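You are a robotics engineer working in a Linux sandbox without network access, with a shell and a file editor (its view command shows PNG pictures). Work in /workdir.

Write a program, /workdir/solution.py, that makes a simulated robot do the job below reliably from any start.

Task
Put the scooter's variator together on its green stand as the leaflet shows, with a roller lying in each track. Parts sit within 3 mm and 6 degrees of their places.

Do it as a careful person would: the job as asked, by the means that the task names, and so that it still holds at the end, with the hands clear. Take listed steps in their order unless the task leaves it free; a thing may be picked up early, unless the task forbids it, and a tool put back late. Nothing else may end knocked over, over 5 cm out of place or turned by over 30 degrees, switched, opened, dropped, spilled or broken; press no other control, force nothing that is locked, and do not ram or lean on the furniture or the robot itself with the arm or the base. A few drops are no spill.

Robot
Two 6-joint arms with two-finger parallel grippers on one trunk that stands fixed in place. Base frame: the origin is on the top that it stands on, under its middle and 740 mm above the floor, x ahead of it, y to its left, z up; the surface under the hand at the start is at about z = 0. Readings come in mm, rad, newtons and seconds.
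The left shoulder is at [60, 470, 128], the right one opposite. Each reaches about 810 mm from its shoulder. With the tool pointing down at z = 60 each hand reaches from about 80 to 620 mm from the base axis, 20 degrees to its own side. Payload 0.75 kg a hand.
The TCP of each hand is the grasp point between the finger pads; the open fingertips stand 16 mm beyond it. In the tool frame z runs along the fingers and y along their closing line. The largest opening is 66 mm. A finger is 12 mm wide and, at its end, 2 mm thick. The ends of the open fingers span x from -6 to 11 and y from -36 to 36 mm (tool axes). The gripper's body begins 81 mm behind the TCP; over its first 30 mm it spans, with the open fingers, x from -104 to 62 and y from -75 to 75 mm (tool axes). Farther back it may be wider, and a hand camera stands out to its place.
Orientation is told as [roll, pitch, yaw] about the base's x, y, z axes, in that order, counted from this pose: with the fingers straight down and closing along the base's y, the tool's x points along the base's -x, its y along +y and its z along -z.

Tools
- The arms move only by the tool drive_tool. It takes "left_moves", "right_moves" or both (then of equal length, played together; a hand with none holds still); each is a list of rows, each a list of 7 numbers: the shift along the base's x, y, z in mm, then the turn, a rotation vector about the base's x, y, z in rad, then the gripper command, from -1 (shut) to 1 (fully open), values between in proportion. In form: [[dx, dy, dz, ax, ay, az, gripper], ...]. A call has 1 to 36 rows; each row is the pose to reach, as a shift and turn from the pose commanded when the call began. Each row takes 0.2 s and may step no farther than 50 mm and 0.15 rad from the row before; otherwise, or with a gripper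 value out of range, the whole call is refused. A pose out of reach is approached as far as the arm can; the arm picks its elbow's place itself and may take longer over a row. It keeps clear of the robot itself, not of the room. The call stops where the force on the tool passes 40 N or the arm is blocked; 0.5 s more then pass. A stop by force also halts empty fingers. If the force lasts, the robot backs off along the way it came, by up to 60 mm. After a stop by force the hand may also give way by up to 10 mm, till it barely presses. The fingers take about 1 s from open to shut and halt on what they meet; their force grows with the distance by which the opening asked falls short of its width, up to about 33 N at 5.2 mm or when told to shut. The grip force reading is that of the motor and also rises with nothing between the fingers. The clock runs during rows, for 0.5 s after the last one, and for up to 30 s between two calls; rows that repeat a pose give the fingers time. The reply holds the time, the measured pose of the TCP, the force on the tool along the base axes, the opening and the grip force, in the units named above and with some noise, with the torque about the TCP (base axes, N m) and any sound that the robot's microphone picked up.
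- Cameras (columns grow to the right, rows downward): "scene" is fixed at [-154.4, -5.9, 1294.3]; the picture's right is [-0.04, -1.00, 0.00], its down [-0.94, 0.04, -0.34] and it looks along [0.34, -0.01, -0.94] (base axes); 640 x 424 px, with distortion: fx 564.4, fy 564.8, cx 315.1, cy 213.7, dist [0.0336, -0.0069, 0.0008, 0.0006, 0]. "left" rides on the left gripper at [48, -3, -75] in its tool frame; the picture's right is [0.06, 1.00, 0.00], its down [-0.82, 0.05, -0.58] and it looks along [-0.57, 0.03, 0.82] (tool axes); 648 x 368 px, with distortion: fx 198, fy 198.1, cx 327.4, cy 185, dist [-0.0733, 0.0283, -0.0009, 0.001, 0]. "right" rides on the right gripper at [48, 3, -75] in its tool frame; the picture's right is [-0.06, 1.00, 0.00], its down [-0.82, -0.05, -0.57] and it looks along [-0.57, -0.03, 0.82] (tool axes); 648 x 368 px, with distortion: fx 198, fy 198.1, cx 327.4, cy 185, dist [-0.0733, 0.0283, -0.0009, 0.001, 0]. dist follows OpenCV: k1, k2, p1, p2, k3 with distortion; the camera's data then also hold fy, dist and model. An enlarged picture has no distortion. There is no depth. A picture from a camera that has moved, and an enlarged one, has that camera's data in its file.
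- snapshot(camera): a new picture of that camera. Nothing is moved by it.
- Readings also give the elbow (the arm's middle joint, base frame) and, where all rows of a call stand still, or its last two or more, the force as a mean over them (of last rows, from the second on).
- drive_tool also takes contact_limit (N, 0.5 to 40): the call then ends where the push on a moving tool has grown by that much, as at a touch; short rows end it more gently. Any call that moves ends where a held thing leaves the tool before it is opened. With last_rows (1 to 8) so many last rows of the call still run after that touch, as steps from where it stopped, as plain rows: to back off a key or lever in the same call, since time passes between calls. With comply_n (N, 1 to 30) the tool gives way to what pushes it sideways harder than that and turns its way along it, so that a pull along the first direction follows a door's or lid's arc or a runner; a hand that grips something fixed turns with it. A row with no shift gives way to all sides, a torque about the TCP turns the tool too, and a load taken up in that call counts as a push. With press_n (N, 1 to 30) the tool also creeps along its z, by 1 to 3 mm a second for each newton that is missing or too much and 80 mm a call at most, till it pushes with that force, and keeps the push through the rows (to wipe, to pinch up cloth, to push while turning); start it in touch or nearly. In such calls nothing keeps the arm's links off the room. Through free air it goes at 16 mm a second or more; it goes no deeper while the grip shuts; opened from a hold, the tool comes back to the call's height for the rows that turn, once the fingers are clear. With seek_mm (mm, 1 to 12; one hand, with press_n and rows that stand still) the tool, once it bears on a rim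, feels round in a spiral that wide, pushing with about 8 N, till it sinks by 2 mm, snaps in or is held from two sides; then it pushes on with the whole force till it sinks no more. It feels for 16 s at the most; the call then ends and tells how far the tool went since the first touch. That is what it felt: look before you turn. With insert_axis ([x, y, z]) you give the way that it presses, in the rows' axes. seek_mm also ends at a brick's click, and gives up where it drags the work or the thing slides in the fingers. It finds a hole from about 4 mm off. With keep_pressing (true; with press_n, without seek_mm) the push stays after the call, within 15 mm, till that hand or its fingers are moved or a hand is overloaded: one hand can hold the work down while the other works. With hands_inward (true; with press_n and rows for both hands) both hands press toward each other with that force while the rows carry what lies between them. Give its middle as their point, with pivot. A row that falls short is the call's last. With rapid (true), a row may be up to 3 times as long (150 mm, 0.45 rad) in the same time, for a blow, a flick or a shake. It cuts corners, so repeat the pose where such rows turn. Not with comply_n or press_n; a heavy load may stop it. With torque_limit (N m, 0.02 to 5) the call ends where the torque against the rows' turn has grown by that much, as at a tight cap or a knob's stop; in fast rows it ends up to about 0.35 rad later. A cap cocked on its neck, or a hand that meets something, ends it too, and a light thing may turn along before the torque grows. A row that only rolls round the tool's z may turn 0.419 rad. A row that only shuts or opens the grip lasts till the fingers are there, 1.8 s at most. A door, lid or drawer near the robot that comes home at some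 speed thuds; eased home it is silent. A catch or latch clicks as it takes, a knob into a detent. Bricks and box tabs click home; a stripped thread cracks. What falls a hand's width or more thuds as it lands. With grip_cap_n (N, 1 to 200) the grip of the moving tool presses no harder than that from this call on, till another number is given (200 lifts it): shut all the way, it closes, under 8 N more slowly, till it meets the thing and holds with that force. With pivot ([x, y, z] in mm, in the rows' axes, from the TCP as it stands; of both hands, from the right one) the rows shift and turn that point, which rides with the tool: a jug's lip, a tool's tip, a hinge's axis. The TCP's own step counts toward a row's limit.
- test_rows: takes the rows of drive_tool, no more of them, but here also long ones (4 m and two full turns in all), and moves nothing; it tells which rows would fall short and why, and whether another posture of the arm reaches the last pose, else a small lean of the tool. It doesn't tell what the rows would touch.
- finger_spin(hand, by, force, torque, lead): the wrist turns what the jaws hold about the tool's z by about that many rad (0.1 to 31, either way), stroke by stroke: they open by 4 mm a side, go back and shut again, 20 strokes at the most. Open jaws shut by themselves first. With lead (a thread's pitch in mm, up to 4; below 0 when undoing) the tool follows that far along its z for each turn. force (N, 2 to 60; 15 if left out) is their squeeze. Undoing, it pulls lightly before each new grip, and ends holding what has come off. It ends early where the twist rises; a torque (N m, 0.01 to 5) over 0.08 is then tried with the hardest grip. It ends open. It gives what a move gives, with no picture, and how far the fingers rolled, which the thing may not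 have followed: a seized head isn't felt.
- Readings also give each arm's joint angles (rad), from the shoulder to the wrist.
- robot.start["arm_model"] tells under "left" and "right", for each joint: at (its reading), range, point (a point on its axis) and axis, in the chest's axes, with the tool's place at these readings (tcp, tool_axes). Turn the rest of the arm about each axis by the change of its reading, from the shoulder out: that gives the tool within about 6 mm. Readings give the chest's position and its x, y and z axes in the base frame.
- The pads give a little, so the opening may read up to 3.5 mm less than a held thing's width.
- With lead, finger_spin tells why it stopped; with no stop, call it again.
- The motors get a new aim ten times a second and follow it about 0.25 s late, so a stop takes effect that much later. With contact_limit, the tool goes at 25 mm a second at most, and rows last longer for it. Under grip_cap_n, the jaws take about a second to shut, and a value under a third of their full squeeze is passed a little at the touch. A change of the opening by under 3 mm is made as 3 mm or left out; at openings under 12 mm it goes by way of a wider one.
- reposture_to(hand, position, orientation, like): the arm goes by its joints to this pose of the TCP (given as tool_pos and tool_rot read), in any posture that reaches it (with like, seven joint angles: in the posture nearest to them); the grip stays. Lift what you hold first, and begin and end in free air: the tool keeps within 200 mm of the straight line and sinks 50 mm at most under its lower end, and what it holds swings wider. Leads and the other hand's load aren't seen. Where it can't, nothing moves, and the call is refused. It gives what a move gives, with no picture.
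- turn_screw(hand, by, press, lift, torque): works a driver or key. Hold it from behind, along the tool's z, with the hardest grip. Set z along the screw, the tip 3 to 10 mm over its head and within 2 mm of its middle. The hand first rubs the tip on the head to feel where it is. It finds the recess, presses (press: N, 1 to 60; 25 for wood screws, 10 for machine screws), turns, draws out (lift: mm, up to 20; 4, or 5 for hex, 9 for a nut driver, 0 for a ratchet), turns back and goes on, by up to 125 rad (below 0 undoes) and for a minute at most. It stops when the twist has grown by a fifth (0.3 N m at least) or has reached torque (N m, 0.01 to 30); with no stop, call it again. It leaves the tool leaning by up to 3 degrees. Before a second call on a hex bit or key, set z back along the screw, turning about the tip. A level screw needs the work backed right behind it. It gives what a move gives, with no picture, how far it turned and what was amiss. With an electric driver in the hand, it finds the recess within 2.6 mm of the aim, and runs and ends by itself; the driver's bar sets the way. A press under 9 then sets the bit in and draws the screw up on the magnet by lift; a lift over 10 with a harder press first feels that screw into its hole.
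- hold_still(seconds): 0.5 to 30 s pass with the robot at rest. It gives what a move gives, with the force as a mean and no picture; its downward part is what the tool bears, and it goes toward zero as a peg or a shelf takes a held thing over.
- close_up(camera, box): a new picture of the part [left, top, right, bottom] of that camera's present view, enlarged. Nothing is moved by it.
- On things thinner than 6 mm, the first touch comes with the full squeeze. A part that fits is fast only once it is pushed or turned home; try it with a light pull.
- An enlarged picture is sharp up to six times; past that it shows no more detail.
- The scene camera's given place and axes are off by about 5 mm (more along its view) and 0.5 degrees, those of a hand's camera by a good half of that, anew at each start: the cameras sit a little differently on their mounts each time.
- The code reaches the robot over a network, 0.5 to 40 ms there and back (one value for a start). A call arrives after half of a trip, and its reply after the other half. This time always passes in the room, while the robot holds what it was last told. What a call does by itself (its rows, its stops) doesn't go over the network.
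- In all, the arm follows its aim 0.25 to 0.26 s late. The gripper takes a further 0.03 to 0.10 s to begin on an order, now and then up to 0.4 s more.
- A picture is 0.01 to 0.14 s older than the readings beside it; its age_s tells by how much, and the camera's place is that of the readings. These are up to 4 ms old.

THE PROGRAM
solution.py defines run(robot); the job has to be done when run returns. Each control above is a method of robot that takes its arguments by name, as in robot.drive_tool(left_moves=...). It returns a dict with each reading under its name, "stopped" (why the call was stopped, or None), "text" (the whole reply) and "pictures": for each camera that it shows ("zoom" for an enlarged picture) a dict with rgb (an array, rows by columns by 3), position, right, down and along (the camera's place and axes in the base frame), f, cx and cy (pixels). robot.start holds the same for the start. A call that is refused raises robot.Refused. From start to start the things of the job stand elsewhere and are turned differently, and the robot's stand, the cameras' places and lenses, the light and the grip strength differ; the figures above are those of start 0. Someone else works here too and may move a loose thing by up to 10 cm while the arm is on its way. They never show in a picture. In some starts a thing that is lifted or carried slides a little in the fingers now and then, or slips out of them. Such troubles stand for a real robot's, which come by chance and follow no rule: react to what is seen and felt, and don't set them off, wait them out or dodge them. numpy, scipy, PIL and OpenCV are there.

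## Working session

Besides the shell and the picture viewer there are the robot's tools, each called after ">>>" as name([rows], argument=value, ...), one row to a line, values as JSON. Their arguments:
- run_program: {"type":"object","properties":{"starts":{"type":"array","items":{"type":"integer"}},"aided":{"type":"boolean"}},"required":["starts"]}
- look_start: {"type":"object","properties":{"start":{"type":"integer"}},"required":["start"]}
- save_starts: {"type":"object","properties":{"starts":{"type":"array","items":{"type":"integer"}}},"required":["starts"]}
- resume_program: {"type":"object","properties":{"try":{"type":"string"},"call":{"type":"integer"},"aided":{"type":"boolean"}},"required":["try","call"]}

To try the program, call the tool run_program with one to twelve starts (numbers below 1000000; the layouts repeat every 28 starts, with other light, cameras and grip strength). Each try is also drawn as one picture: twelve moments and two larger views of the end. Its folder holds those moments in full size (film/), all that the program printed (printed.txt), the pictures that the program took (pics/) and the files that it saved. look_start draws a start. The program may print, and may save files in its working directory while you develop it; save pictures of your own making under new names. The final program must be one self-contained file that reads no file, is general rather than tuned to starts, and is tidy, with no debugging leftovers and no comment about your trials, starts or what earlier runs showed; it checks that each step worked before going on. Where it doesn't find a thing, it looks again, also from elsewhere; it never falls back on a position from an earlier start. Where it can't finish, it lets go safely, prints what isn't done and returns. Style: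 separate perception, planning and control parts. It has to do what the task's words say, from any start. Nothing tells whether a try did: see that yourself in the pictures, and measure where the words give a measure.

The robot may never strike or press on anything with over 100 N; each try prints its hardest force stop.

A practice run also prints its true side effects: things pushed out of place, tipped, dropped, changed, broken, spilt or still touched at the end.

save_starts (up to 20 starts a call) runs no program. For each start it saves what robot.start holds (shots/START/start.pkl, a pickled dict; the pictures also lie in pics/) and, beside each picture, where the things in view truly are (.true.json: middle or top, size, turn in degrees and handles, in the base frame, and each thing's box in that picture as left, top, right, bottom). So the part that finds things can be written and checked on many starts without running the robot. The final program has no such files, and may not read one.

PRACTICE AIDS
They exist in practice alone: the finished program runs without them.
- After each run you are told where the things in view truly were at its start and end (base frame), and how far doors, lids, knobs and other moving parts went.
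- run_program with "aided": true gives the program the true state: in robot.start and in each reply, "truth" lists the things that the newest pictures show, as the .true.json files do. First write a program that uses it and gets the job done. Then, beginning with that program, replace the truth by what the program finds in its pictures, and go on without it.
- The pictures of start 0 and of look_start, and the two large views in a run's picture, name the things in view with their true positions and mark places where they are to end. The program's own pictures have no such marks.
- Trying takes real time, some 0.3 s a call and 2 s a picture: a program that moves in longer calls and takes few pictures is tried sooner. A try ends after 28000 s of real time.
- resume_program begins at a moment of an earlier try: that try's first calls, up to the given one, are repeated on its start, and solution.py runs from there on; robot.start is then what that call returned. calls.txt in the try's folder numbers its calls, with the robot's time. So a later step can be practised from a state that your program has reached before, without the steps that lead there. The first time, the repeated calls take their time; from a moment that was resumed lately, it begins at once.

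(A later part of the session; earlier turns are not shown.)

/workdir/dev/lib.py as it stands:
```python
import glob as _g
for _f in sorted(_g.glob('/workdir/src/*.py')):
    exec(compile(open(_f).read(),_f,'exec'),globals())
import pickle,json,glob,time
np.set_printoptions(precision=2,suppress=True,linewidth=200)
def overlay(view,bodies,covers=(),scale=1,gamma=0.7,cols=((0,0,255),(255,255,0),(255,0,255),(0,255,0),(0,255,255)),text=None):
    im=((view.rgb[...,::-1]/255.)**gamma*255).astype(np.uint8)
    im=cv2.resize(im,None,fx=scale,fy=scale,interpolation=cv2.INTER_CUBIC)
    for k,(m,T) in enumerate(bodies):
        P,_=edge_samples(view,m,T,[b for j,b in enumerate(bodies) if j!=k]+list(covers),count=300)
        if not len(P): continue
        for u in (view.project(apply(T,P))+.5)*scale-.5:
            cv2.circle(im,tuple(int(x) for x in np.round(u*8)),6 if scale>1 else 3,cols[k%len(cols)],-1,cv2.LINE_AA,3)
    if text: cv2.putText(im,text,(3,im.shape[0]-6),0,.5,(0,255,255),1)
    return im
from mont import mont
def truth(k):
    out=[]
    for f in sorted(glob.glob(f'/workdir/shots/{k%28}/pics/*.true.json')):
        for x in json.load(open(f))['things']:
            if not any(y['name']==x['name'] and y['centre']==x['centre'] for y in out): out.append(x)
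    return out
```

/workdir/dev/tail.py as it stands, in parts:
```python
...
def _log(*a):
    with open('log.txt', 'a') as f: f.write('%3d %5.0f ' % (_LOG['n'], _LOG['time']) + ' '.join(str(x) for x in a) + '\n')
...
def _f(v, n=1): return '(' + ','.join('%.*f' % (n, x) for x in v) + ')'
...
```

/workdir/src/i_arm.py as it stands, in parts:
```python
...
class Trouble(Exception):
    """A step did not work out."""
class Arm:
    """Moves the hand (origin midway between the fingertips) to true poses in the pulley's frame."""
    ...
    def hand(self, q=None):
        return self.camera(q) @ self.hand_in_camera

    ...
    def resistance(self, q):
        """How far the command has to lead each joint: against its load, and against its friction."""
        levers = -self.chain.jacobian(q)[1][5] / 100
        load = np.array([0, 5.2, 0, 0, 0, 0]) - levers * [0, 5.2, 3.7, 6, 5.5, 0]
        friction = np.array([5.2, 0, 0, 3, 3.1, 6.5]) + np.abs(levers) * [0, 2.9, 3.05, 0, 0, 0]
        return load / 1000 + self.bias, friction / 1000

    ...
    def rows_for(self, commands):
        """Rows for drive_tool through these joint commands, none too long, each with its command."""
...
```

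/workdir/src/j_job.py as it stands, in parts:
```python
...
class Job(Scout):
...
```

```bash
cd /workdir; cat src/d_finders.py; cat dev/tail.py
```

```text
# ----------------------------------------------------------------------------------------------
# Perception: finding the fingers, the pulley and the parts. Poses are in the frame of `view.pose`.
# ----------------------------------------------------------------------------------------------

def match(view, mesh, place, spread, search=0., others=(), centre=(0, 0, 0), **options):
    """Fits a shape that is expected at `place`, first looking for it up to `search` mm around."""
    covers = view.covers_with(others)
    start = expected = inv(view.pose) @ place
    if search:
        radius = search * view.f[0] / max(apply(expected, centre)[2], 20)
        start, _ = search_shift(view, mesh, expected, radius, covers, centre=centre)
        start = pose(expected[:3, :3], apply(start, centre) - expected[:3, :3] @ centre)
    fit = fit_shape(view, mesh, start, spread, covers, expected=expected, **options)
    return fit._replace(pose=view.pose @ fit.pose)


def find_fingers(view, expected, width):
    """The hand's pose in the camera's frame, from the outline of the open fingers."""
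    mesh = finger_mesh(width)
    fits = []
    for depth in np.arange(-9, 10, 3):
        start = shift(z=depth) @ expected
        samples = edge_samples(view, mesh, start, count=100, outline_only=True)
        start, _ = search_shift(view, mesh, start, 0.1 * view.f[0], samples=samples)
        fits.append(fit_shape(view, mesh, pose(expected[:3, :3], start[:3, 3]), spread_of(0.3, 5), expected=expected,
                              reaches=(16, 12, 8, 6, 4, 4, 3, 3, 3), outline_only=True))
    return max(fits, key=lambda fit: fit.score)


def find_stand(view, base):
    """The middle of the greenest patch of the stand's size on the work top."""
    cell = 4.
    xs, ys = np.meshgrid(np.arange(120, 480, cell), np.arange(-400, 400, cell), indexing='ij')
    grid = apply(base, np.stack([xs, ys, np.full_like(xs, 19)], -1))
    pixels = view.pixels_of(grid)
    red, green, blue = np.moveaxis(np.log(view.sample(pixels)), -1, 0)
    greenness = np.clip(green - (red + blue) / 2, 0, 0.25) * view.inside(pixels)
    radius = np.hypot(*np.mgrid[-20:21, -20:21]) * cell
    ring = (((radius > 50) & (radius < 75)) - 1.5 * (radius < 35)).astype(np.float32)
    response = cv2.filter2D(greenness.astype(np.float32), -1, ring, borderType=cv2.BORDER_CONSTANT)
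    return grid[np.unravel_index(response.argmax(), response.shape)] * [1, 1, 0]


def find_pulley(view, place, turns=(0,)):
    """The pulley's pose, looked for round a rough place and at each of these turns."""
    centre, to_camera = np.array([0, 0, 50.]), inv(view.pose)
    radius = 35 * view.f[0] / apply(to_camera @ place, centre)[2]
    found = sorted((search_shift(view, PULLEY, to_camera @ place @ pose(rot_z(turn)), radius, view.covers, 5, centre)
                    for turn in turns), key=lambda pair: -pair[1])
    fits = [fit_shape(view, PULLEY, start, spread_of(6, 20), view.covers, (14, 10, 8, 6, 5, 4, 3, 3, 3))
            for start, _ in found[:5]]
    best = max(fits, key=lambda fit: fit.score)
    return best._replace(pose=view.pose @ best.pose)


def is_pulley(fit):
    return fit.score > 0.45 and fit.count > 120


def find_leaflet(view):
    """The pose of the middle of the leaflet's foot, from the step in brightness along its rim; None if unclear."""
    half, up = LEAFLET_WIDTH / 2, unit(np.array([1, 0, LEAFLET_SLOPE]))
    rim = [(Y * y, up, -X) for y in np.linspace(-half + 8, half - 8, 24)]
    rim += [(Y * half * side + up * s, -side * Y, side * Y) for side in (-1, 1) for s in np.linspace(8, 150, 10)]
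    probes = np.array([[point + 4 * inward, point + 4 * outward] for point, inward, outward in rim])
    shifts = np.array(list(product(range(150, 240, 3), range(-100, 101, 3), [0])))
    whiteness, best = np.log(view.rgb[..., 2] + np.float32(8)), (3., None)
    for turn in np.radians(np.arange(-8, 8.1, 1.6)):
        pixels = view.pixels_of(probes @ rot_z(turn).T + shifts[:, None, None])
        values = view.sample(pixels, whiteness)
        scores = np.sum(np.clip(values[..., 0] - values[..., 1], -0.6, 0.6) * view.inside(pixels).all(-1), axis=1)
        if scores.max() > best[0]:
            best = scores.max(), pose(rot_z(turn), shifts[scores.argmax()])
    return best[1]


def likeness(kind, colours):
    """How much each colour stands out in the way that this kind of part does."""
    red, green, blue = np.moveaxis(np.log(colours + np.float32(8)), -1, 0)
    if kind in ('slide', 'plate'):
        return -(red + green) / 2
    return {'roller': red - green, 'collar': green - blue, 'boss': 1.5 * blue - 0.5 * red}[kind]


def find_spots(view, kind, middle, radius, least=0.12):
    """Places round a point where a small patch has the colour of this kind of part, the clearest first."""
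    cell, length, blur, height = {'plate': (4, 29, 4, 20), 'boss': (1, 51, 4, 30)}.get(kind, (1, 35, 3, 14))
    steps = np.arange(-radius, radius + 1, cell)
    grid = np.stack(np.meshgrid(middle[0] + steps, middle[1] + steps, [height], indexing='ij'), -1)[:, :, 0]
    pixels = view.pixels_of(grid)
    colours = cv2.GaussianBlur(view.rgb.astype(np.float32), (0, 0), 0.7)
    value = likeness(kind, view.sample(pixels, colours))
    value[~view.inside(pixels)] = np.median(likeness(kind, colours))
    background = np.full_like(value, -np.inf)
    for angle in np.arange(12) * np.pi / 12:
        ends = [np.round(length // 2 * (1 + s * np.array([np.cos(angle), np.sin(angle)]))).astype(int) for s in (-1, 1)]
        line = cv2.line(np.zeros((length, length), np.uint8), *(end.tolist() for end in ends), 1)
        background = np.maximum(background, cv2.morphologyEx(value, cv2.MORPH_OPEN, line))
    response = cv2.GaussianBlur(value - background, (0, 0), blur)
    peaks = (response >= cv2.dilate(response, np.ones((21, 21), np.uint8))) & (response > least)
    spots = grid[peaks][np.argsort(-response[peaks])]
    return spots[~hidden(apply(inv(view.pose), spots), view.covers)]


def colour_fit(view, kind, place, covers):
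    """How well the part's colour fills its shape and ends at its outline, up to 1; 0 if it is not that part's."""
    mesh, seen = MESHES[kind], inv(view.pose) @ place
    distance, steps = np.linalg.norm(seen[:3, 3]), np.linspace(-1, 1, 35) * (mesh.radius + 4)
    grid = np.stack(np.meshgrid(steps, steps, [distance]), -1).reshape(-1, 3) @ swing(Z, seen[:3, 3]).T
    pixels = view.project(grid)
    on = hidden(3 * grid, [(mesh, seen)])
    near, around = (cv2.dilate(on.reshape(35, 35).astype(np.uint8), np.ones((n, n), np.uint8)).ravel() for n in (3, 7))
    framed = view.inside(pixels) & ~hidden(grid, view.covers)
    if framed[on].mean() < 0.8:
        return 0.
    shown = framed & ~hidden(grid * (1 - 5 / distance), covers)
    if shown[on].mean() < (0.7 if kind == 'boss' else 0.25):
        return 0.
    on, off = on & shown, (around > near) & framed
    red, green, blue = np.log(view.sample(pixels, view.rgb) + 8.).T
    if kind == 'boss':
        return 0.8 * (np.percentile(blue[on], 93) > np.median(blue[off]) and np.percentile((red - blue)[on], 10) < 0.3)
    if kind == 'plate':
        return 0.8 * (np.mean((np.abs(red - blue) > 0.7)[on]) < 0.03)
    orange = np.mean((red - green > 0.9 * (green - blue))[on]) > 0.25
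    if kind in ('roller', 'collar') and orange != (kind == 'roller'):
        return 0.
    value, least = red - blue, 0.17
    if kind == 'slide':
        on_pulley = place[2, 3] > 40
        value, least = (-(red + green) / 2, 0.4) if on_pulley else (0.5 * red + 2.5 * blue - 4 * green, 0.2)
    inner, outer = np.median(value[on]), np.median(value[off])
    level = (inner + outer) / 2
    return float(np.mean(value[on] > level) - np.mean(value[off] > level)) if inner - outer > least else 0.


def recognise(view, kind, spot, scene, known=None):
    """The part of this kind that rests near a spot (or still has about its `known` pose), or None."""
    mesh, others, to_camera, eye = MESHES[kind], scene.bodies(), inv(view.pose), view.pose[:3, 3]
    covers = view.covers_with(others)
    scale = view.f[0] / np.linalg.norm(spot - eye)
    radius = {'roller': 9, 'slide': 9, 'collar': 14}.get(kind, 22) * scale
    reaches = [max(round(mm * scale), 3) for mm in (2.5, 2, 1.5, 1.2, 0.9, 0.6, 0.4, 0, 0)]

    def at_height(point, height):
        return eye + (point - eye) * (height - eye[2]) / (point[2] - eye[2])

    def located(place):
        found, quality = search_shift(view, mesh, to_camera @ place, radius, covers, max(round(scale), 3))
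        return quality, pose(place[:3, :3], at_height((view.pose @ found)[:3, 3], place[2, 3]))

    def refined(place, tilt=1., sink=0.6):
        spread = spread_of([tilt, tilt, 15], [8, 8, sink], place[:3, :3].T)
        return match(view, mesh, place, spread, others=others, reaches=reaches)

    def bevel_evidence(fit):
        expected_up = Z if known is None else known[:3, 2]
        return (fit.score - 0.4) * fit.count * (1 + 0.1 * fit.pose[:3, 2] @ (Z + expected_up))
    guesses = []
    for (matrix, lift, span), floor in product(RESTS[kind], scene.floors_near(spot, 25)):
        for yaw in np.radians(np.arange(0, span, {'slide': 20, 'roller': 15}.get(kind, 10))):
            quality, place = located(pose(rot_z(yaw) @ matrix, at_height(spot, floor + lift)))
            if floor in scene.floors_near(place[:3, 3], 7):
                guesses.append((quality, place))
    guesses = sorted(guesses, key=lambda guess: -guess[0])[:20 if kind == 'slide' else 8]
    fits = [refined(place) for _, place in guesses + ([] if known is None else [located(known)])]
    rated = []
    for fit in sorted(fits, key=lambda fit: (0.35 - fit.score) * np.sqrt(fit.count))[:4]:
        if kind == 'slide':
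            fit = max(fit, refined(fit.pose @ UPSIDE_DOWN), key=bevel_evidence)
        depths = (0,) if known is None else (0, -3, 3)
        starts = [shift(*depth * unit(spot - eye)) @ fit.pose for depth in depths if fit.score > 0.3]
        leaning = max((refined(start, 8, 2) for start in starts), key=lambda fit: fit.score, default=fit)
        fit = leaning if leaning.score > fit.score + 0.06 else fit
        colour = colour_fit(view, kind, fit.pose, covers) if fit.score > 0.45 else 0
        colour = max(colour, 0.7 * (kind == 'slide' and known is not None))
        rated.append(((fit.score - 0.35) * np.sqrt(fit.count) * colour, colour, fit))
    _, colour, fit = max(rated, key=lambda entry: entry[0], default=(0, 0, None))
    return Part(kind, fit.pose) if is_part(colour, fit) else None


def is_part(colour, fit):
    return colour > 0.5 and fit.score + 0.5 * colour > 0.95


def find_held(view, kind, hand, expected, others, radius):
    """The pose in the hand of a part that the fingers hold up to `radius` mm off what is expected, or None."""
    axes = expected[:3, :3].T
    starts = [turned(expected, rot(Y * turn)) for turn in ((0,) if kind == 'roller' else (0, -0.15, 0.15))]
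    fits = [match(view, MESHES[kind], hand @ start, spread_of([1.5, 6, 3], [3, 0.6, 1.5], axes), search, others,
                  reaches=(14, 10, 8, 6, 5, 4, 3, 3, 3)) for start in starts for search in (0, radius)]
    best = max(fits, key=lambda fit: fit.score * np.sqrt(fit.count))
    return inv(hand) @ best.pose if best.score > 0.4 else None


def lies_in(seat, place, distance, degrees):
    """Whether a part's pose is this near to that of its seat."""
    error = inv(seat.pose) @ place
    turn = np.arccos(min(abs(error[2, 2]), 1))
    if seat.kind in SPINS:
        turn = min(np.linalg.norm(rotvec(rot_z(spin) @ error[:3, :3])) for spin in SPINS[seat.kind])
    return np.linalg.norm(error[:3, 3]) < distance and turn < np.radians(degrees)


def is_seated(view, seat, others):
    """Whether a part is seen to lie in this seat."""
    spread = spread_of(2, [2, 2, 1.5], seat.pose[:3, :3].T)
    fit = max((match(view, MESHES[seat.kind], seat.pose, spread, search, others) for search in (0, 3)),
              key=lambda fit: fit.score)
    coloured = seat.kind == 'boss' or colour_fit(view, seat.kind, fit.pose, view.covers_with(others)) > 0.3
    return coloured and fit.score > 0.52 and lies_in(seat, fit.pose, 2.5, 5.5)


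def find_stuck(view, seat, others):
    """The part that has stuck, high or askew, on its way into this seat; or None."""
    leans = [np.zeros(3)] + [0.25 * way for way in (X, -X, Y, -Y)]
    starts = [turned(shift(z=height) @ seat.pose, rot(lean)) for height in np.linspace(2, seat.entry, 5) for lean in leans]
    fit = max((match(view, MESHES[seat.kind], start, spread_of(8, 3), 4, others, reaches=(14, 10, 8, 6, 5, 4, 3, 3, 3))
               for start in starts), key=lambda fit: (fit.score - 0.35) * np.sqrt(fit.count))
    colour = colour_fit(view, seat.kind, fit.pose, view.covers_with(others))
    return Part(seat.kind, fit.pose) if is_part(colour, fit) else None


# ================= DEV TAIL =================
import time as _t, pickle as _p, traceback as _tb, sys as _sys
np.set_printoptions(precision=2, suppress=True, linewidth=220)
_LOG = {'t0': _t.time(), 'n': 0, 'time': 0, 'rec': []}
def _log(*a):
    with open('log.txt', 'a') as f: f.write('%3d %5.0f ' % (_LOG['n'], _LOG['time']) + ' '.join(str(x) for x in a) + '\n')
class _Spy:
    def __init__(s, r): s._r = r; s.start = r.start; s.Refused = r.Refused
    def __getattr__(s, n):
        f = getattr(s._r, n)
        def g(**k):
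            _LOG['n'] += 1
            r = f(**k)
            _LOG['time'] = r.get('time_s', _LOG['time']); _LOG['last'] = r
            if r.get('stopped'): _log('STOPPED', r['stopped'])
            if n == 'test_rows' and 'every row is in reach' not in r['text']: _log('test_rows', r['text'].split('(')[-1][:90].replace('\n', ' | '))
            snd = [l for l in r.get('text', '').split('\n') if 'sound' in l.lower() or 'heard' in l.lower()]
            if snd: _log('SOUND', snd)
            return r
        return g
def _vw(v): return dict(n=v.n, pose=v.pose, f=v.f, centre=v.centre, dist=v.dist, width=v.width, hic=v.covers[0][1])
def _wrap(owner, name, after):
    f = getattr(owner, name) if isinstance(owner, type) else owner[name]
    def g(*a, **k):
        r = f(*a, **k); after(r, *a, **k); return r
    setattr(owner, name, g) if isinstance(owner, type) else owner.__setitem__(name, g)
def _f(v, n=1): return '(' + ','.join('%.*f' % (n, x) for x in v) + ')'
def _d(a): return np.degrees(a)
def _parts(o): return [(next((k for k, m in MESHES.items() if m is b[0]), 'pulley'), b[1]) for b in o]
def _look(v, arm, *a): v.n = _LOG['n']; v.width = arm.width; _LOG['view'] = v
_wrap(Arm, 'look', _look)
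def _rec(r, v, kind, spot, scene, known=None):
    _LOG['rec'].append(dict(op='rec', view=_vw(v), kind=kind, spot=spot, known=known, out=r and r.pose, others=_parts(scene.bodies())))
    _log('rec' if known is None else 'hov', kind, _f(spot, 0), '->', None if r is None else (_f(r.pose[:3, 3]) + ' z' + _f(r.pose[:3, 2]) + ' yaw %.0f' % _d(heading(r.pose[:, 0]))), 'fit %.2f %d col %.2f' % _LOG['fit'])
_wrap(globals(), 'recognise', _rec)
_wrap(globals(), 'is_part', lambda r, c, fit: _LOG.__setitem__('fit', (fit.score, fit.count, c) if fit else (0, 0, 0)))
def _held(r, v, kind, hand, exp, others, rad):
    _LOG['rec'].append(dict(op='held', view=_vw(v), kind=kind, hand=hand, exp=exp, out=None if r is None else hand @ r))
    _log('held' + '@' * bool(others), kind, None if r is None else ('d' + _f(r[:3, 3] - exp[:3, 3]) + ' turn' + _f(_d(rotvec(r @ inv(exp))))), 'w', v.width, 'best %.2f' % max(_LOG['m'][-(2 if kind == 'roller' else 6):]))
_wrap(globals(), 'find_held', _held)
_wrap(globals(), 'match', lambda r, *a, **k: (_LOG.setdefault('m', []).append(r.score), _LOG.__setitem__('mf', r), _LOG.setdefault('mfs', []).append(r)))
def _seated(r, v, seat, others):
    f = max(_LOG['mfs'][-2:], key=lambda f: f.score); _LOG['rec'].append(dict(op='seat', view=_vw(v), kind=seat.kind, seat=seat.pose, out=f.pose, ok=r, others=_parts(others)))
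    _log('seat', seat.kind, r, _f(pose_step(inv(seat.pose) @ f.pose)[3:]), _f(_d(rotvec(inv(seat.pose) @ f.pose))), 'best %.2f n %d' % (f.score, f.count))
_wrap(globals(), 'is_seated', _seated)
_wrap(globals(), 'find_stuck', lambda r, v, seat, o: _log('stuck', r and (_f(pose_step(inv(seat.pose) @ r.pose)[3:]), _f(_d(rotvec(inv(seat.pose) @ r.pose)))), _LOG['fit']))
def _leaf(r, v): _LOG['rec'].append(dict(op='leaf', view=_vw(v), out=r)); _log('leaflet', None if r is None else (r[:2, 3], _d(rotvec(r))[2]))
_wrap(globals(), 'find_leaflet', _leaf)
_wrap(globals(), 'find_fingers', lambda r, *a: _log('fingers %.2f' % r.score, inv(r.pose)[:3, 3]))
def _sight(r, job, arm, v, fit):
    _LOG['rec'].append(dict(op='sight', view=_vw(v), kind='pulley', out=fit.pose))
    res = job.calibration.misfit(*job.calibration.sightings[-1])[0] * Calibration.NOISE if r else None
    _log('sight', arm.side, r, '%.2f %d' % (fit.score, fit.count), 'miss', apply(fit.pose, [0, 0, 60]) - [0, 0, 60], _d(rotvec(fit.pose)), 'left', None if res is None else res[3:])
_wrap(Scout, 'take_sighting', _sight)
def _fp(r, job, arm):
    f = _LOG['mf']; _LOG['rec'].append(dict(op='sight', view=_vw(_LOG['view']), kind='pulley', out=f.pose))
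    _log(' pulley', _f(job.scene.pulley[:3, 3]), '%.1f' % _d(heading(job.scene.pulley[:, 0])), '%.2f %d' % (f.score, f.count))
_wrap(Scout, 'follow_pulley', _fp)
def _plan(r, job, part, seat, *a):
    p = r[0]; _log('PLAN', part.kind, p.arm.side, 'lean %.0f open %.0f cost %.2f' % (_d(p.grasp.lean), p.grasp.opening, p.grasp.cost), 'tips', _f(p.grasp.hand[:3, 3], 0), 'spot', p.spot is not None and _f(p.spot, 0), 'way', len(r[1]))
_wrap(Job, 'choose_plan', _plan)
_wrap(Arm, 'come_down', lambda r, arm, *g: _log(' down', _f(arm.hand()[:3, 3] - g[-1][:3, 3]), 'bias', _f(arm.bias * 1000, 0)))
def _st(name): return lambda r, arm, g, p, *a: _log(' ' + name, _f(apply(arm.hand(), p) - apply(g, p)), 'z %.1f' % arm.hand()[2, 3], 'F', _f(_LOG['last'][arm.side + '_force'], 0))
_wrap(Arm, 'align', lambda r, arm, g, p, tol, over=0: _log(' align', _f(arm.miss(g, p, arm.dipped(arm.height_over(g, p) * (over > 0)))), '%.1f' % arm.height_over(g, p), _f(_d(rotvec(arm.hand() @ inv(g))))))
_wrap(Arm, 'trim', lambda r, arm, g, p, q: _log(' trim', _f(arm.miss(g, p, np.r_[q[:3], arm.q[3:]]), 2)))
_wrap(Arm, 'lower', _st('lower')); _wrap(Arm, 'dip', _st('dip'))
def _sw(r, arm, q, swing, pace, count):
    if pace < 3: _log(' SWAY', swing, 'z %.1f' % arm.hand()[2, 3], _f((arm.hand() - arm.hand(q))[:3, 3]))
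_wrap(Arm, 'sway', _sw)
_wrap(Job, 'push_home', lambda r, job, arm, seat, rel: _log(' HOME', seat.kind, r))
_wrap(Arm, 'send', lambda r, arm, c: _LOG.setdefault('sends', []).append((_LOG['n'], arm.side, np.array(c), arm.q, arm.bias.copy(), np.r_[_LOG['last'][arm.side + '_moment'], _LOG['last'][arm.side + '_force']])))
_wrap(Arm, 'grip', lambda r, arm, o: _log(' grip %.1f -> %.1f' % (o, arm.width)))
_print = print
def print(*a): _log('PRINT', *a); _print(*a)
_run = run
def run(robot):
    try: _run(_Spy(robot))
    except Exception: _log(_tb.format_exc()); _print(_tb.format_exc()[-700:])
    _p.dump(_LOG['rec'], open('rec.pkl', 'wb')); _p.dump(_LOG.get('sends'), open('sends.pkl', 'wb')); _log('END real %.0f' % (_t.time() - _LOG['t0']))
```

```bash
cd /workdir/dev; export OMP_NUM_THREADS=1; cat replay.py | head -60; python replay.py 023_start158:352,353,354 022_start126:350,351,352
```

```text
from lib import *
import sys,os
def load(run):
    R=pickle.load(open(f'/workdir/runs/{run}/rec.pkl','rb'))
    for r in R: r['run']=run
    return R
import functools
@functools.lru_cache(None)
def pics(run):
    calls=[int(l.split()[0]) for l in open(f'/workdir/runs/{run}/calls.txt') if l.split()[-1] in('close_up','snapshot')]
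    fs=sorted((f for f in glob.glob(f'/workdir/runs/{run}/pics/*.png') if not os.path.basename(f).startswith('000')),key=lambda f:int(os.path.basename(f).split('_')[0]))
    assert len(fs)==len(calls),(len(fs),len(calls))
    return dict(zip(calls,fs))
def view_of(r):
    d=r['view']; f=pics(r['run'])[d['n']]
    P=d['pose']; v=View(dict(rgb=cv2.imread(f)[...,::-1].copy(),f=d['f'][0],fy=d['f'][1],cx=d['centre'][0],cy=d['centre'][1],dist=d['dist'],position=P[:3,3],right=P[:3,0],down=P[:3,1],along=P[:3,2]))
    v.covers=[(finger_mesh(d['width']),d['hic'])]; return v
def M(kind): return PULLEY if kind=='pulley' else MESHES[kind]
def others_of(r): return [(M(k),T) for k,T in r.get('others',[])]
def scene_of(r):
    s=Scene(); o=r.get('others',[]); s.loose=[Part(k,T) for k,T in o if k!='pulley']; s.pulley=next((T for k,T in o if k=='pulley'),np.eye(4)); return s
def draw(r,v=None,out='same',text=''):
    v=v or view_of(r); out=r['out'] if isinstance(out,str) else out
    b=[(M(r['kind']),inv(v.pose)@out)] if out is not None and 'kind' in r else []
    im=overlay(v,b,v.covers+[(m,inv(v.pose)@T) for m,T in others_of(r)],text=f"{r['run']} {r['view']['n']} {r['op']} {r.get('kind')} {text}")
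    if 'spot' in r: cv2.drawMarker(im,tuple(int(x) for x in v.pixels_of(r['spot'])),(255,0,255),cv2.MARKER_CROSS,10)
    return im
if __name__=='__main__':
    ims=[]
    for a in sys.argv[1:]:
        run,ns=a.split(':'); R=load(run)
        for n in map(int,ns.split(',')):
            rs=[r for r in R if r['view']['n']==n]; r=next((r for r in rs if r['out'] is not None),rs[0]); ims.append(draw(r))
    mont(ims,'/tmp/a.png',3,scale=0.8)
```

View /tmp/a.png

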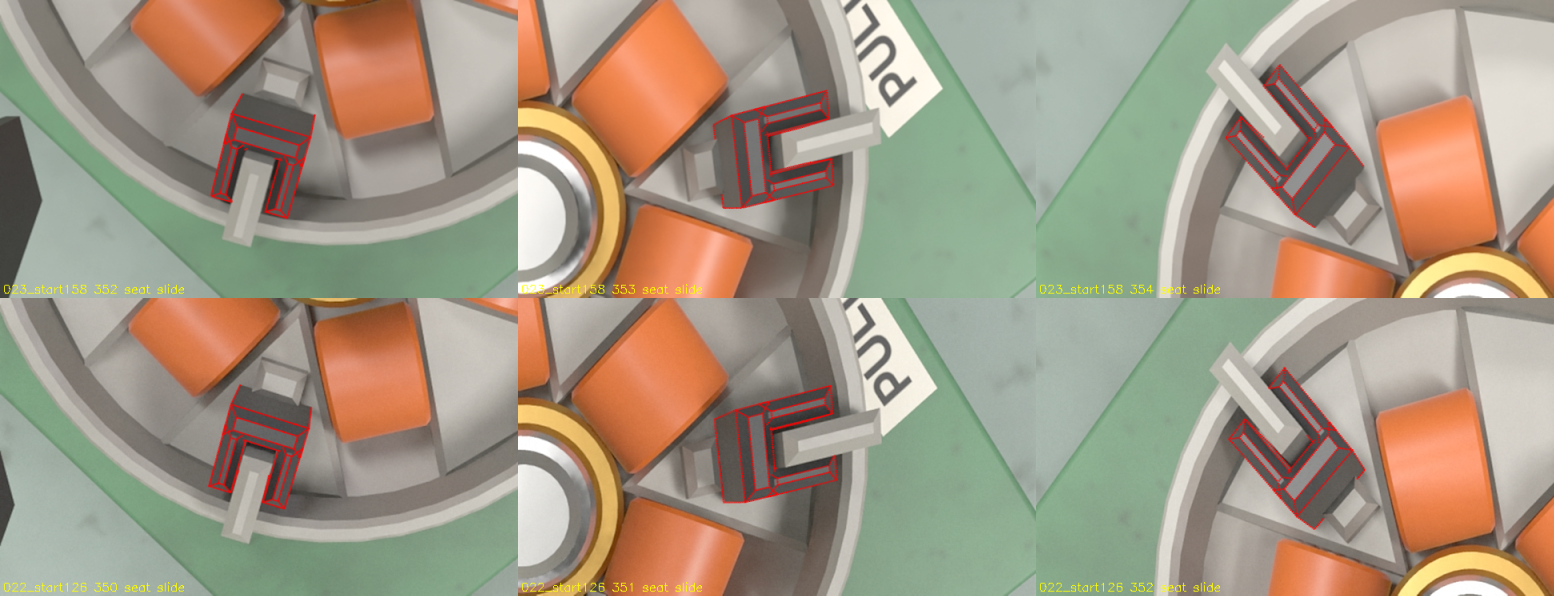

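```bash
cd /workdir; for r in 019_start32 019_start48; do echo == $r; grep -n -B8 -A14 "STOPPED" runs/$r/log.txt | cut -c1-190 | head -60; done
```

```text
== 019_start32
33- 49    40 PLAN boss right lean 0 open 32 cost 0.12 tips (-167,-60,31) spot False way 1
34- 50    44  down (1.2,0.2,0.1) bias (0,-1,1,0,1,0)
35- 51    44 hov boss (-167,-60,19) -> (-164.7,-58.3,19.4) z(0.0,-0.0,1.0) yaw 1 fit 0.87 800 col 0.80
36- 52    44 PLAN boss right lean 0 open 32 cost 0.01 tips (-165,-58,31) spot False way 1
37- 53    49  trim (0.03,0.68,0.07)
38- 53    49  align (-0.0,0.7,0.1) 0.1 (0.3,-1.0,-0.1)
39- 54    52  lower (0.4,-1.1,-0.4) z 30.5 F (-1,-4,-1)
40- 55    53  grip 0.0 -> 19.7
41: 56    54 STOPPED stopped in row 3 (right hand): the held thing left the tool; the commanded pose is now the measured one
42- 56    54 PRINT Setback: the right arm was stopped: stopped in row 3 (right hand): the held thing left the tool; the commanded pose is now the measured one
43- 61    60  grip 66.0 -> 66.1
44- 63    60 rec boss (-36,-26,20) -> None fit 0.38 228 col 0.00
45- 64    60 rec boss (-164,-62,20) -> (-160.7,-58.7,18.1) z(0.0,0.0,1.0) yaw -2 fit 0.60 299 col 0.80
46- 65    60 PLAN boss right lean 0 open 32 cost 0.06 tips (-161,-59,30) spot False way 1
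47- 66    64  down (0.3,-0.0,-0.2) bias (0,-0,-0,1,2,-1)
48- 67    64 hov boss (-161,-59,18) -> (-159.5,-57.4,19.2) z(0.0,0.0,1.0) yaw -3 fit 0.87 808 col 0.80
49- 68    64 PLAN boss right lean 0 open 32 cost 0.01 tips (-159,-57,31) spot False way 1
50- 69    69  trim (0.06,0.87,-0.02)
51- 69    69  align (0.0,0.9,-0.0) -1.1 (0.0,-0.5,0.0)
52- 70    72  lower (1.0,-0.2,0.1) z 30.8 F (-1,-4,-0)
53- 71    72  grip 0.0 -> 20.0
54: 72    74 STOPPED stopped in row 3 (right hand): the held thing left the tool; the commanded pose is now the measured one
55- 72    74 PRINT Setback: the right arm was stopped: stopped in row 3 (right hand): the held thing left the tool; the commanded pose is now the measured one
56- 77    79  grip 66.0 -> 66.1
57- 79    79 rec boss (-35,-26,20) -> None fit 0.41 236 col 0.00
58- 80    79 rec boss (-159,-62,20) -> (-156.5,-60.0,18.3) z(0.0,0.0,1.0) yaw 5 fit 0.64 297 col 0.80
59- 81    79 PLAN boss right lean 0 open 32 cost 0.06 tips (-156,-60,30) spot False way 1
60- 82    83  down (-0.4,-0.4,-0.4) bias (0,2,-3,1,3,-1)
61- 83    83 hov boss (-156,-60,18) -> (-155.6,-58.9,19.1) z(0.0,0.0,1.0) yaw 7 fit 0.85 810 col 0.80
62- 84    83 PLAN boss right lean 0 open 32 cost 0.01 tips (-156,-59,31) spot False way 1
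63- 85    88  trim (0.33,0.33,-0.03)
64- 85    88  align (0.1,-0.1,-0.0) -0.9 (0.2,-0.3,0.1)
65- 86    90  lower (1.1,1.6,0.2) z 30.9 F (3,4,-1)
66- 87    95  trim (0.94,0.74,0.01)
67- 88    96  grip 0.0 -> 20.0
68- 90   100  down (-0.7,2.0,-1.2) bias (0,-3,0,-1,-0,0)
--
481-481   853  trim (-0.98,-0.58,-0.09)
482-482   857  trim (0.39,-0.34,0.03)
483-483   861  trim (0.13,0.01,0.12)
484-483   861  align (0.3,-0.0,0.1) 6.5 (-0.0,-0.0,-0.2)
485-484   863  dip (-0.8,-1.4,0.3) z 63.9 F (1,1,-1)
486-485   864  lower (0.7,0.6,1.3) z 61.4 F (2,3,0)
487-486   864 held@ roller d(0.0,0.0,-0.0) turn(-0.1,-13.0,-0.1) w 12.8 best 0.88
488-486   864  HOME roller False
489:488   868 STOPPED stopped in row 4 (right hand): the held thing left the tool; the commanded pose is now the measured one
490-488   868 PRINT Setback: the right arm was stopped: stopped in row 4 (right hand): the held thing left the tool; the commanded pose is now the measured one
491-491   873 PRINT Not done; still to be fitted: roller, roller, roller, roller, roller, slide, slide, slide, plate, collar
492-491   873 END real 803
== 019_start48
240-249   411  trim (0.51,-0.53,-0.02)
241-250   415  trim (-0.54,-0.10,0.02)
242-250   415  align (-0.4,-0.1,0.0) 7.1 (0.2,-0.6,-0.0)
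243-251   417  dip (0.0,-0.3,2.3) z 61.6 F (-2,-2,-3)
244-252   422  SWAY 0.02 z 59.0 (-0.9,0.1,-0.2)
245-253   422 held@ roller d(-0.1,-0.1,0.1) turn(0.0,0.5,0.2) w 12.9 best 0.90
246-253   422  HOME roller False
247-254   424 PRINT Setback: the roller does not go in
248:256   428 STOPPED stopped in row 10 (right hand): the held thing left the tool; the commanded pose is now the measured one
249-256   428 PRINT Setback: the right arm was stopped: stopped in row 10 (right hand): the held thing left the tool; the commanded pose is now the measured one
250-261   433  grip 66.0 -> 65.9
251-263   433 rec roller (-3,-126,14) -> (-1.2,-126.5,18.3) z(-0.4,0.9,0.0) yaw 39 fit 0.63 411 col 0.94
252-264   433 PLAN roller right lean 0 open 25 cost 0.08 tips (-1,-127,21) spot False way 1
253-265   437  down (0.9,-0.2,1.3) bias (0,-1,1,-1,-1,-0)
254-266   437 hov roller (-1,-126,18) -> (-0.5,-126.9,18.7) z(-0.3,0.9,0.0) yaw 60 fit 0.83 375 col 0.98
255-267   437 PLAN roller right lean 0 open 25 cost 0.02 tips (-0,-127,22) spot False way 1
256-267   437  align (-0.2,-0.1,-0.6) 0.8 (2.2,0.6,1.2)
257-268   441  lower (-1.2,-0.5,-0.8) z 20.9 F (-3,-1,-1)
258-269   442  grip 0.0 -> 12.9
259-271   446  down (-1.1,-0.7,-0.7) bias (0,-1,-1,-1,-1,-0)
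260-272   446 held roller d(-1.0,0.0,-0.7) turn(0.7,29.4,-0.9) w 12.9 best 0.89
261-273   446  pulley (0.4,-0.3,1.0) 0.0 0.76 597
262-274   449  down (-0.0,1.1,0.0) bias (0,-1,-1,-1,1,-0)
```

```bash
cd /workdir; cat src/b_shapes.py; sed -n 1,200p src/c_vision.py | grep -n "class \|def " ; cat dev/build.py; cat dev/lg.sh
```

```text
# ----------------------------------------------------------------------------------------------
# Shapes of the things. The pulley's frame lies on the table under its shaft, x away from the label.
# ----------------------------------------------------------------------------------------------

BOARD_TOP = 9.2
TRACK_ANGLES = np.radians(np.arange(0, 360, 60))
RIB_ANGLES = np.radians([30, 150, 270])
SHAFT_TOP, RIB_TOP, WEDGE_TOP, TRACK_FLOOR = 84.2, 73.3, 54.2, 45.2
LEAFLET_WIDTH, LEAFLET_SLOPE = 420., 1.75


def pulley_mesh():
    solids = [block((-69.6, 69.6), (-74.6, 74.6), (BOARD_TOP, 19.1)),
              block((-66.6, -55.55), (-35, 35), (18, 19.25)),
              lathe([(20, 28), (51.02, 38.75), (51.02, 42.25), (47, 45.3), (47, 64.65), (46.4, 65.25),
                     (44.75, 65.25), (43.75, 64.25), (43.75, 37), (20, 37)]),
              lathe([(10.77, 30), (15, 30), (15, 54.25), (14, 55.25), (11.77, 55.25), (10.77, 54.25)], 32),
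              lathe([(0, 19), (7, 19), (7, SHAFT_TOP - 1.5), (5.5, SHAFT_TOP), (0, SHAFT_TOP)], 32)]
    for angle in RIB_ANGLES:
        solids.append(block((34, 46), (-2, 2), (53, RIB_TOP), 1.4, angle))
        solids.append(block((24, 28.8), (-3.5, 3.5), (53, 58.25), 1.2, angle))
    for angle in TRACK_ANGLES:
        wedge = [[44.2, 0, 37], [44.2, 0, WEDGE_TOP]]
        for tip, z in ((14.75, 37), (14.75, WEDGE_TOP - 1.2), (17.15, WEDGE_TOP)):
            wedge += [[tip, 0, z]] + [[40.6, s * (40.6 - tip) * np.tan(np.pi / 6), z] for s in (-1, 1)]
        solids.append(convex(wedge, angle + np.pi / 6))
        floor = ((27.1, 36), (27.1, TRACK_FLOOR), (44.2, 53.25), (44.2, 36))
        solids.append(convex([[x, y, z] for y in (-7.36, 7.36) for x, z in floor], angle))
        solids.append(block((11, 27.1), (-7.36, 7.36), (36, TRACK_FLOOR), 0, angle))
    return Mesh(solids)


def slide_mesh():
    """A U that opens along +x, with bevels on top."""
    back = block((-6.05, -1.8), (-5.55, 5.55), (-7.4, 7.4), 1.2)
    legs = [block((-3.1, 6.05), ys, (-7.4, 7.4), 1.2) for ys in ((-5.55, -2.35), (2.35, 5.55))]

    def seam(p):
        return (np.abs(p[:, 0] + 2.45) < 0.7) & (np.abs(p[:, 1]) > 2) & (p[:, 2] < 6.5)
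    return Mesh([back, *legs], seam)


def plate_mesh():
    """The origin lies in the underside; the notches are at the ribs' angles."""
    def sweep(start):
        return lambda r: (start + np.arcsin(6.35 / r), start + 2 * np.pi / 3 - np.arcsin(6.35 / r))

    def seam(p):
        from_notch = np.abs(wrap(3 * (np.arctan2(p[:, 1], p[:, 0]) - RIB_ANGLES[0]))) / 3
        return (np.abs(np.hypot(p[:, 0], p[:, 1]) - 28) < 0.5) & (from_notch > 0.22)
    disc = lathe([(7.3, 0), (28.2, 0), (28.2, 2.45), (11.45, 2.45), (11.45, 10.1), (11.05, 10.5), (7.3, 10.5)])
    wings = [lathe([(27.9, 0), (42.5, 0), (42.5, 2.45), (27.9, 2.45)], 16, sweep(a)) for a in RIB_ANGLES]
    return Mesh([disc, *wings], seam)


def finger_mesh(opening):
    """Both fingers in the hand's frame: the tool's axes, with the origin midway between the tips."""
    def section(side, back):
        return [[x, side * (opening / 2 + y), -back] for x in (-5 - 0.367 * back, 5 + 0.226 * back)
                for y in (-0.14 + 0.103 * back, 1.5 + 0.366 * back)]
    return Mesh([convex(section(side, 0) + section(side, 60)) for side in (-1, 1)])


PULLEY = pulley_mesh()
MESHES = {'boss': Mesh([tube(10.5, 7.25, 38, 0.8, 0.8)]),
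          'roller': Mesh([tube(9, 6.3, 14, 0.7, 0.01), tube(6.3, 3.3, 14, 0.01, 0.01)]),
          'slide': slide_mesh(),
          'plate': plate_mesh(),
          'collar': Mesh([tube(12.5, 7.25, 8, 0.4, 0.8)])}
NEEDED = {'plate': 1, 'roller': 6, 'collar': 1, 'slide': 3, 'boss': 1}
RADII = {'plate': 43, 'roller': 11, 'collar': 13, 'slide': 9, 'boss': 20}
RAILS = Mesh([block((-120, 150), (side * 299, side * 311), (0, 29)) for side in (-1, 1)]
             + [block((x - 7, x + 7), (y - 9, y + 9), (0, BOARD_TOP + 2)) for x in (-75, -10) for y in (135, 195, 255)])

# How each part can lie: its turn, the height of its origin, and the range of yaws that look different.
ON_SIDE = rot(Y * np.pi / 2)
RESTS = {'boss': [(np.eye(3), 19, 1), (ON_SIDE, 10.5, 180)],
         'roller': [(np.eye(3), 7, 1), (ON_SIDE, 9, 180)],
         'collar': [(np.eye(3), 4, 1), (ON_SIDE, 12.5, 180)],
         'plate': [(np.eye(3), 7.8, 120), (np.eye(3), 0, 120)],
         'slide': [(np.eye(3), 7.4, 360), (ON_SIDE, 6.05, 180), (ON_SIDE.T, 6.05, 180), (rot(X * np.pi / 2), 5.55, 360)]}
UPSIDE_DOWN = pose(rot(X * np.pi))
# The turns about their own z in which the parts fit that are not round.
SPINS = {'slide': [0], 'plate': np.radians([0, 120, 240])}

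Part = namedtuple('Part', 'kind pose')

# The leaflet's steps, in order. A part first meets the pulley `entry` mm above its seat.
Seat = namedtuple('Seat', 'kind pose entry')
SEATS = ([Seat('boss', shift(z=44.1), 59.1)]
         + [Seat('roller', pose(rot_z(a)) @ pose(rot(X * np.pi / 2), (24.7, 0, WEDGE_TOP)), 9) for a in TRACK_ANGLES]
         + [Seat('slide', pose(rot_z(a)) @ shift(35.3, 0, 61.6), 19.1) for a in RIB_ANGLES]
         + [Seat('plate', shift(z=63.2), 21), Seat('collar', shift(z=77.7), 10.5)])


def within(points, xs, ys, margin=0.):
    x, y = np.moveaxis(np.asarray(points)[..., :2], -1, 0)
    return (xs[0] - margin < x) & (x < xs[1] + margin) & (ys[0] - margin < y) & (y < ys[1] + margin)


def on_board(points, margin=0.):
    return within(points, (-120, 150), (-310, 310), margin)


class Scene:
    """What is known to be where. All poses are in the frame that the pulley had when it was first seen."""

    def __init__(self):
        self.pulley, self.leaflet, self.loose, self.seated = np.eye(4), None, [], set()

    def seat(self, index):
        return SEATS[index]._replace(pose=self.pulley @ SEATS[index].pose)

    def parts(self):
        return self.loose + [Part(*self.seat(index)[:2]) for index in self.seated]

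    def bodies(self, without=None):
        return [(PULLEY, self.pulley)] + [(MESHES[part.kind], part.pose) for part in self.parts() if part is not without]

    def missing(self):
        return [kind for kind, count in NEEDED.items() if sum(part.kind == kind for part in self.parts()) < count]

    def forget(self, part):
        self.loose = [other for other in self.loose if other is not part]

    def is_in_line(self, part, eye):
        """Whether, seen from here, the part lies where a known one of its kind does."""
        ray = unit(part.pose[:3, 3] - eye)
        return any(other.kind == part.kind and np.linalg.norm(np.cross(ray, other.pose[:3, 3] - eye)) < 7
                   for other in self.parts())

    def on_stand(self, point, margin=0.):
        return within(apply(inv(self.pulley), point), (-70, 70), (-75, 75), margin)

    def on_leaflet(self, point):
        foot = shift(205) if self.leaflet is None else self.leaflet
        return within(apply(inv(foot), point), (-4, 400), (-LEAFLET_WIDTH / 2, LEAFLET_WIDTH / 2))

    def floors_near(self, point, margin):
        """The heights of the surfaces that lie within `margin` of a point."""
        radius = np.linalg.norm((point - self.pulley[:3, 3])[:2])
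        surfaces = {0.: not on_board(point, 7 - margin),
                    BOARD_TOP: on_board(point, margin) and not self.on_stand(point, -margin),
                    19.1: self.on_stand(point, margin) and radius > 50 - margin,
                    TRACK_FLOOR: radius < 30 + margin, WEDGE_TOP: radius < 45 + margin}
        return [height for height, there in surfaces.items() if there]
5:class View:
8:    def __init__(self, picture):
19:    def project(self, points):
28:    def rays(self, pixels):
33:    def pixels_of(self, points):
36:    def points_at(self, pixels, height):
41:    def covers_with(self, bodies):
44:    def inside(self, pixels, margin=3):
47:    def sample(self, pixels, image=None):
54:    def direction_maps(self, step):
69:def hidden(points, bodies, slack=0.35):
93:def edge_samples(view, mesh, place, covers=(), count=400, outline_only=False):
114:def image_normals(view, place, points, tangents):
120:def nearest_edges(view, pixels, normals, reach, full=8.):
135:def search_shift(view, mesh, place, radius, covers=(), step=3, centre=(0, 0, 0), samples=None):
158:def fit_shape(view, mesh, place, spread, covers=(), reaches=(8, 6, 5, 4, 3, 3), expected=None,
188:def spread_of(turn_degrees, shift_mm, axes=np.eye(3)):
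import glob,sys
src='\n\n'.join(open(f).read().rstrip('\n')+'\n' for f in sorted(glob.glob('/workdir/src/*.py')))
if 'final' not in sys.argv: src+=open('/workdir/dev/tail.py').read()
for a in sys.argv[1:]:
    if a.endswith('.py'): src+=open(a).read()
open('/workdir/solution.py','w').write(src); compile(src,'solution.py','exec'); print(src.count('\n'),'lines')
#!/bin/bash
# lg.sh RUN [from to] : compact log
f=/workdir/runs/$1/log.txt
awk -v a=${2:-0} -v b=${3:-99999} '$1+0>=a && $1+0<=b' $f | sed 's/  */ /g' | grep -v "${X:-^$}" | cut -c1-${W:-130}
```

```bash
cd /workdir; cat > dev/x_drop.py <<'EOF'


# ---- fault injection (dev only): the fingers let go somewhere on the way, to exercise the recovery ----
_X = {'carry': 0, 'plan': None, 'phase': None}
_send0, _pick0, _carry0, _insert0 = Arm.send, Job.pick, Job.carry, Job.insert
def _x_setup(arm):
    if _X['plan'] is None:
        rng = _X['rng'] = np.random.default_rng(int(abs(arm.robot.start['right_tool_pos'][0] * 10 + arm.robot.start['pictures']['scene']['position'][0] * 1000)) + _SALT)
        _X['plan'] = {int(k): rng.choice(['carry', 'late', 'insert'], p=[0.35, 0.4, 0.25]) for k in rng.choice(np.arange(1, 15), _NDROP, replace=False)}
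        _log('INJECT plan', _X['plan'])
def _x_carry(job, arm, hover):
    _x_setup(arm); _X['carry'] += 1
    mode = _X['plan'].get(_X['carry'])
    _X['phase'] = mode if mode in ('carry', 'late') else None
    _carry0(job, arm, hover)
    _X['phase'] = mode if mode == 'insert' else None
def _x_send(arm, commands):
    if arm.held and _X['phase'] and len(commands) > 2:
        rows = arm.rows_for(commands); rng = _X['rng']
        lo = max(len(rows) - 11, 1) if _X['phase'] == 'late' else 1
        k = int(rng.integers(lo, max(len(rows) - 2, lo + 1))); _X['phase'] = None
        _send0(arm, rows[:k])
        _log('INJECT drop', arm.held.kind, _f((arm.hand() @ arm.held.pose)[:3, 3], 0))
        arm.opening = arm.grasp.width + 6; _send0(arm, [arm.command, arm.command])
        arm.opening = 0; _send0(arm, [arm.command])
        arm.command = arm.q + arm.resistance(arm.q)[0]
        raise Trouble('the held thing left the tool (injected)')
    _send0(arm, commands)
Job.carry, Arm.send = _x_carry, _x_send
_SALT, _NDROP = 0, 3
EOF
python dev/build.py dev/x_drop.py
```

```text
1958 lines
```

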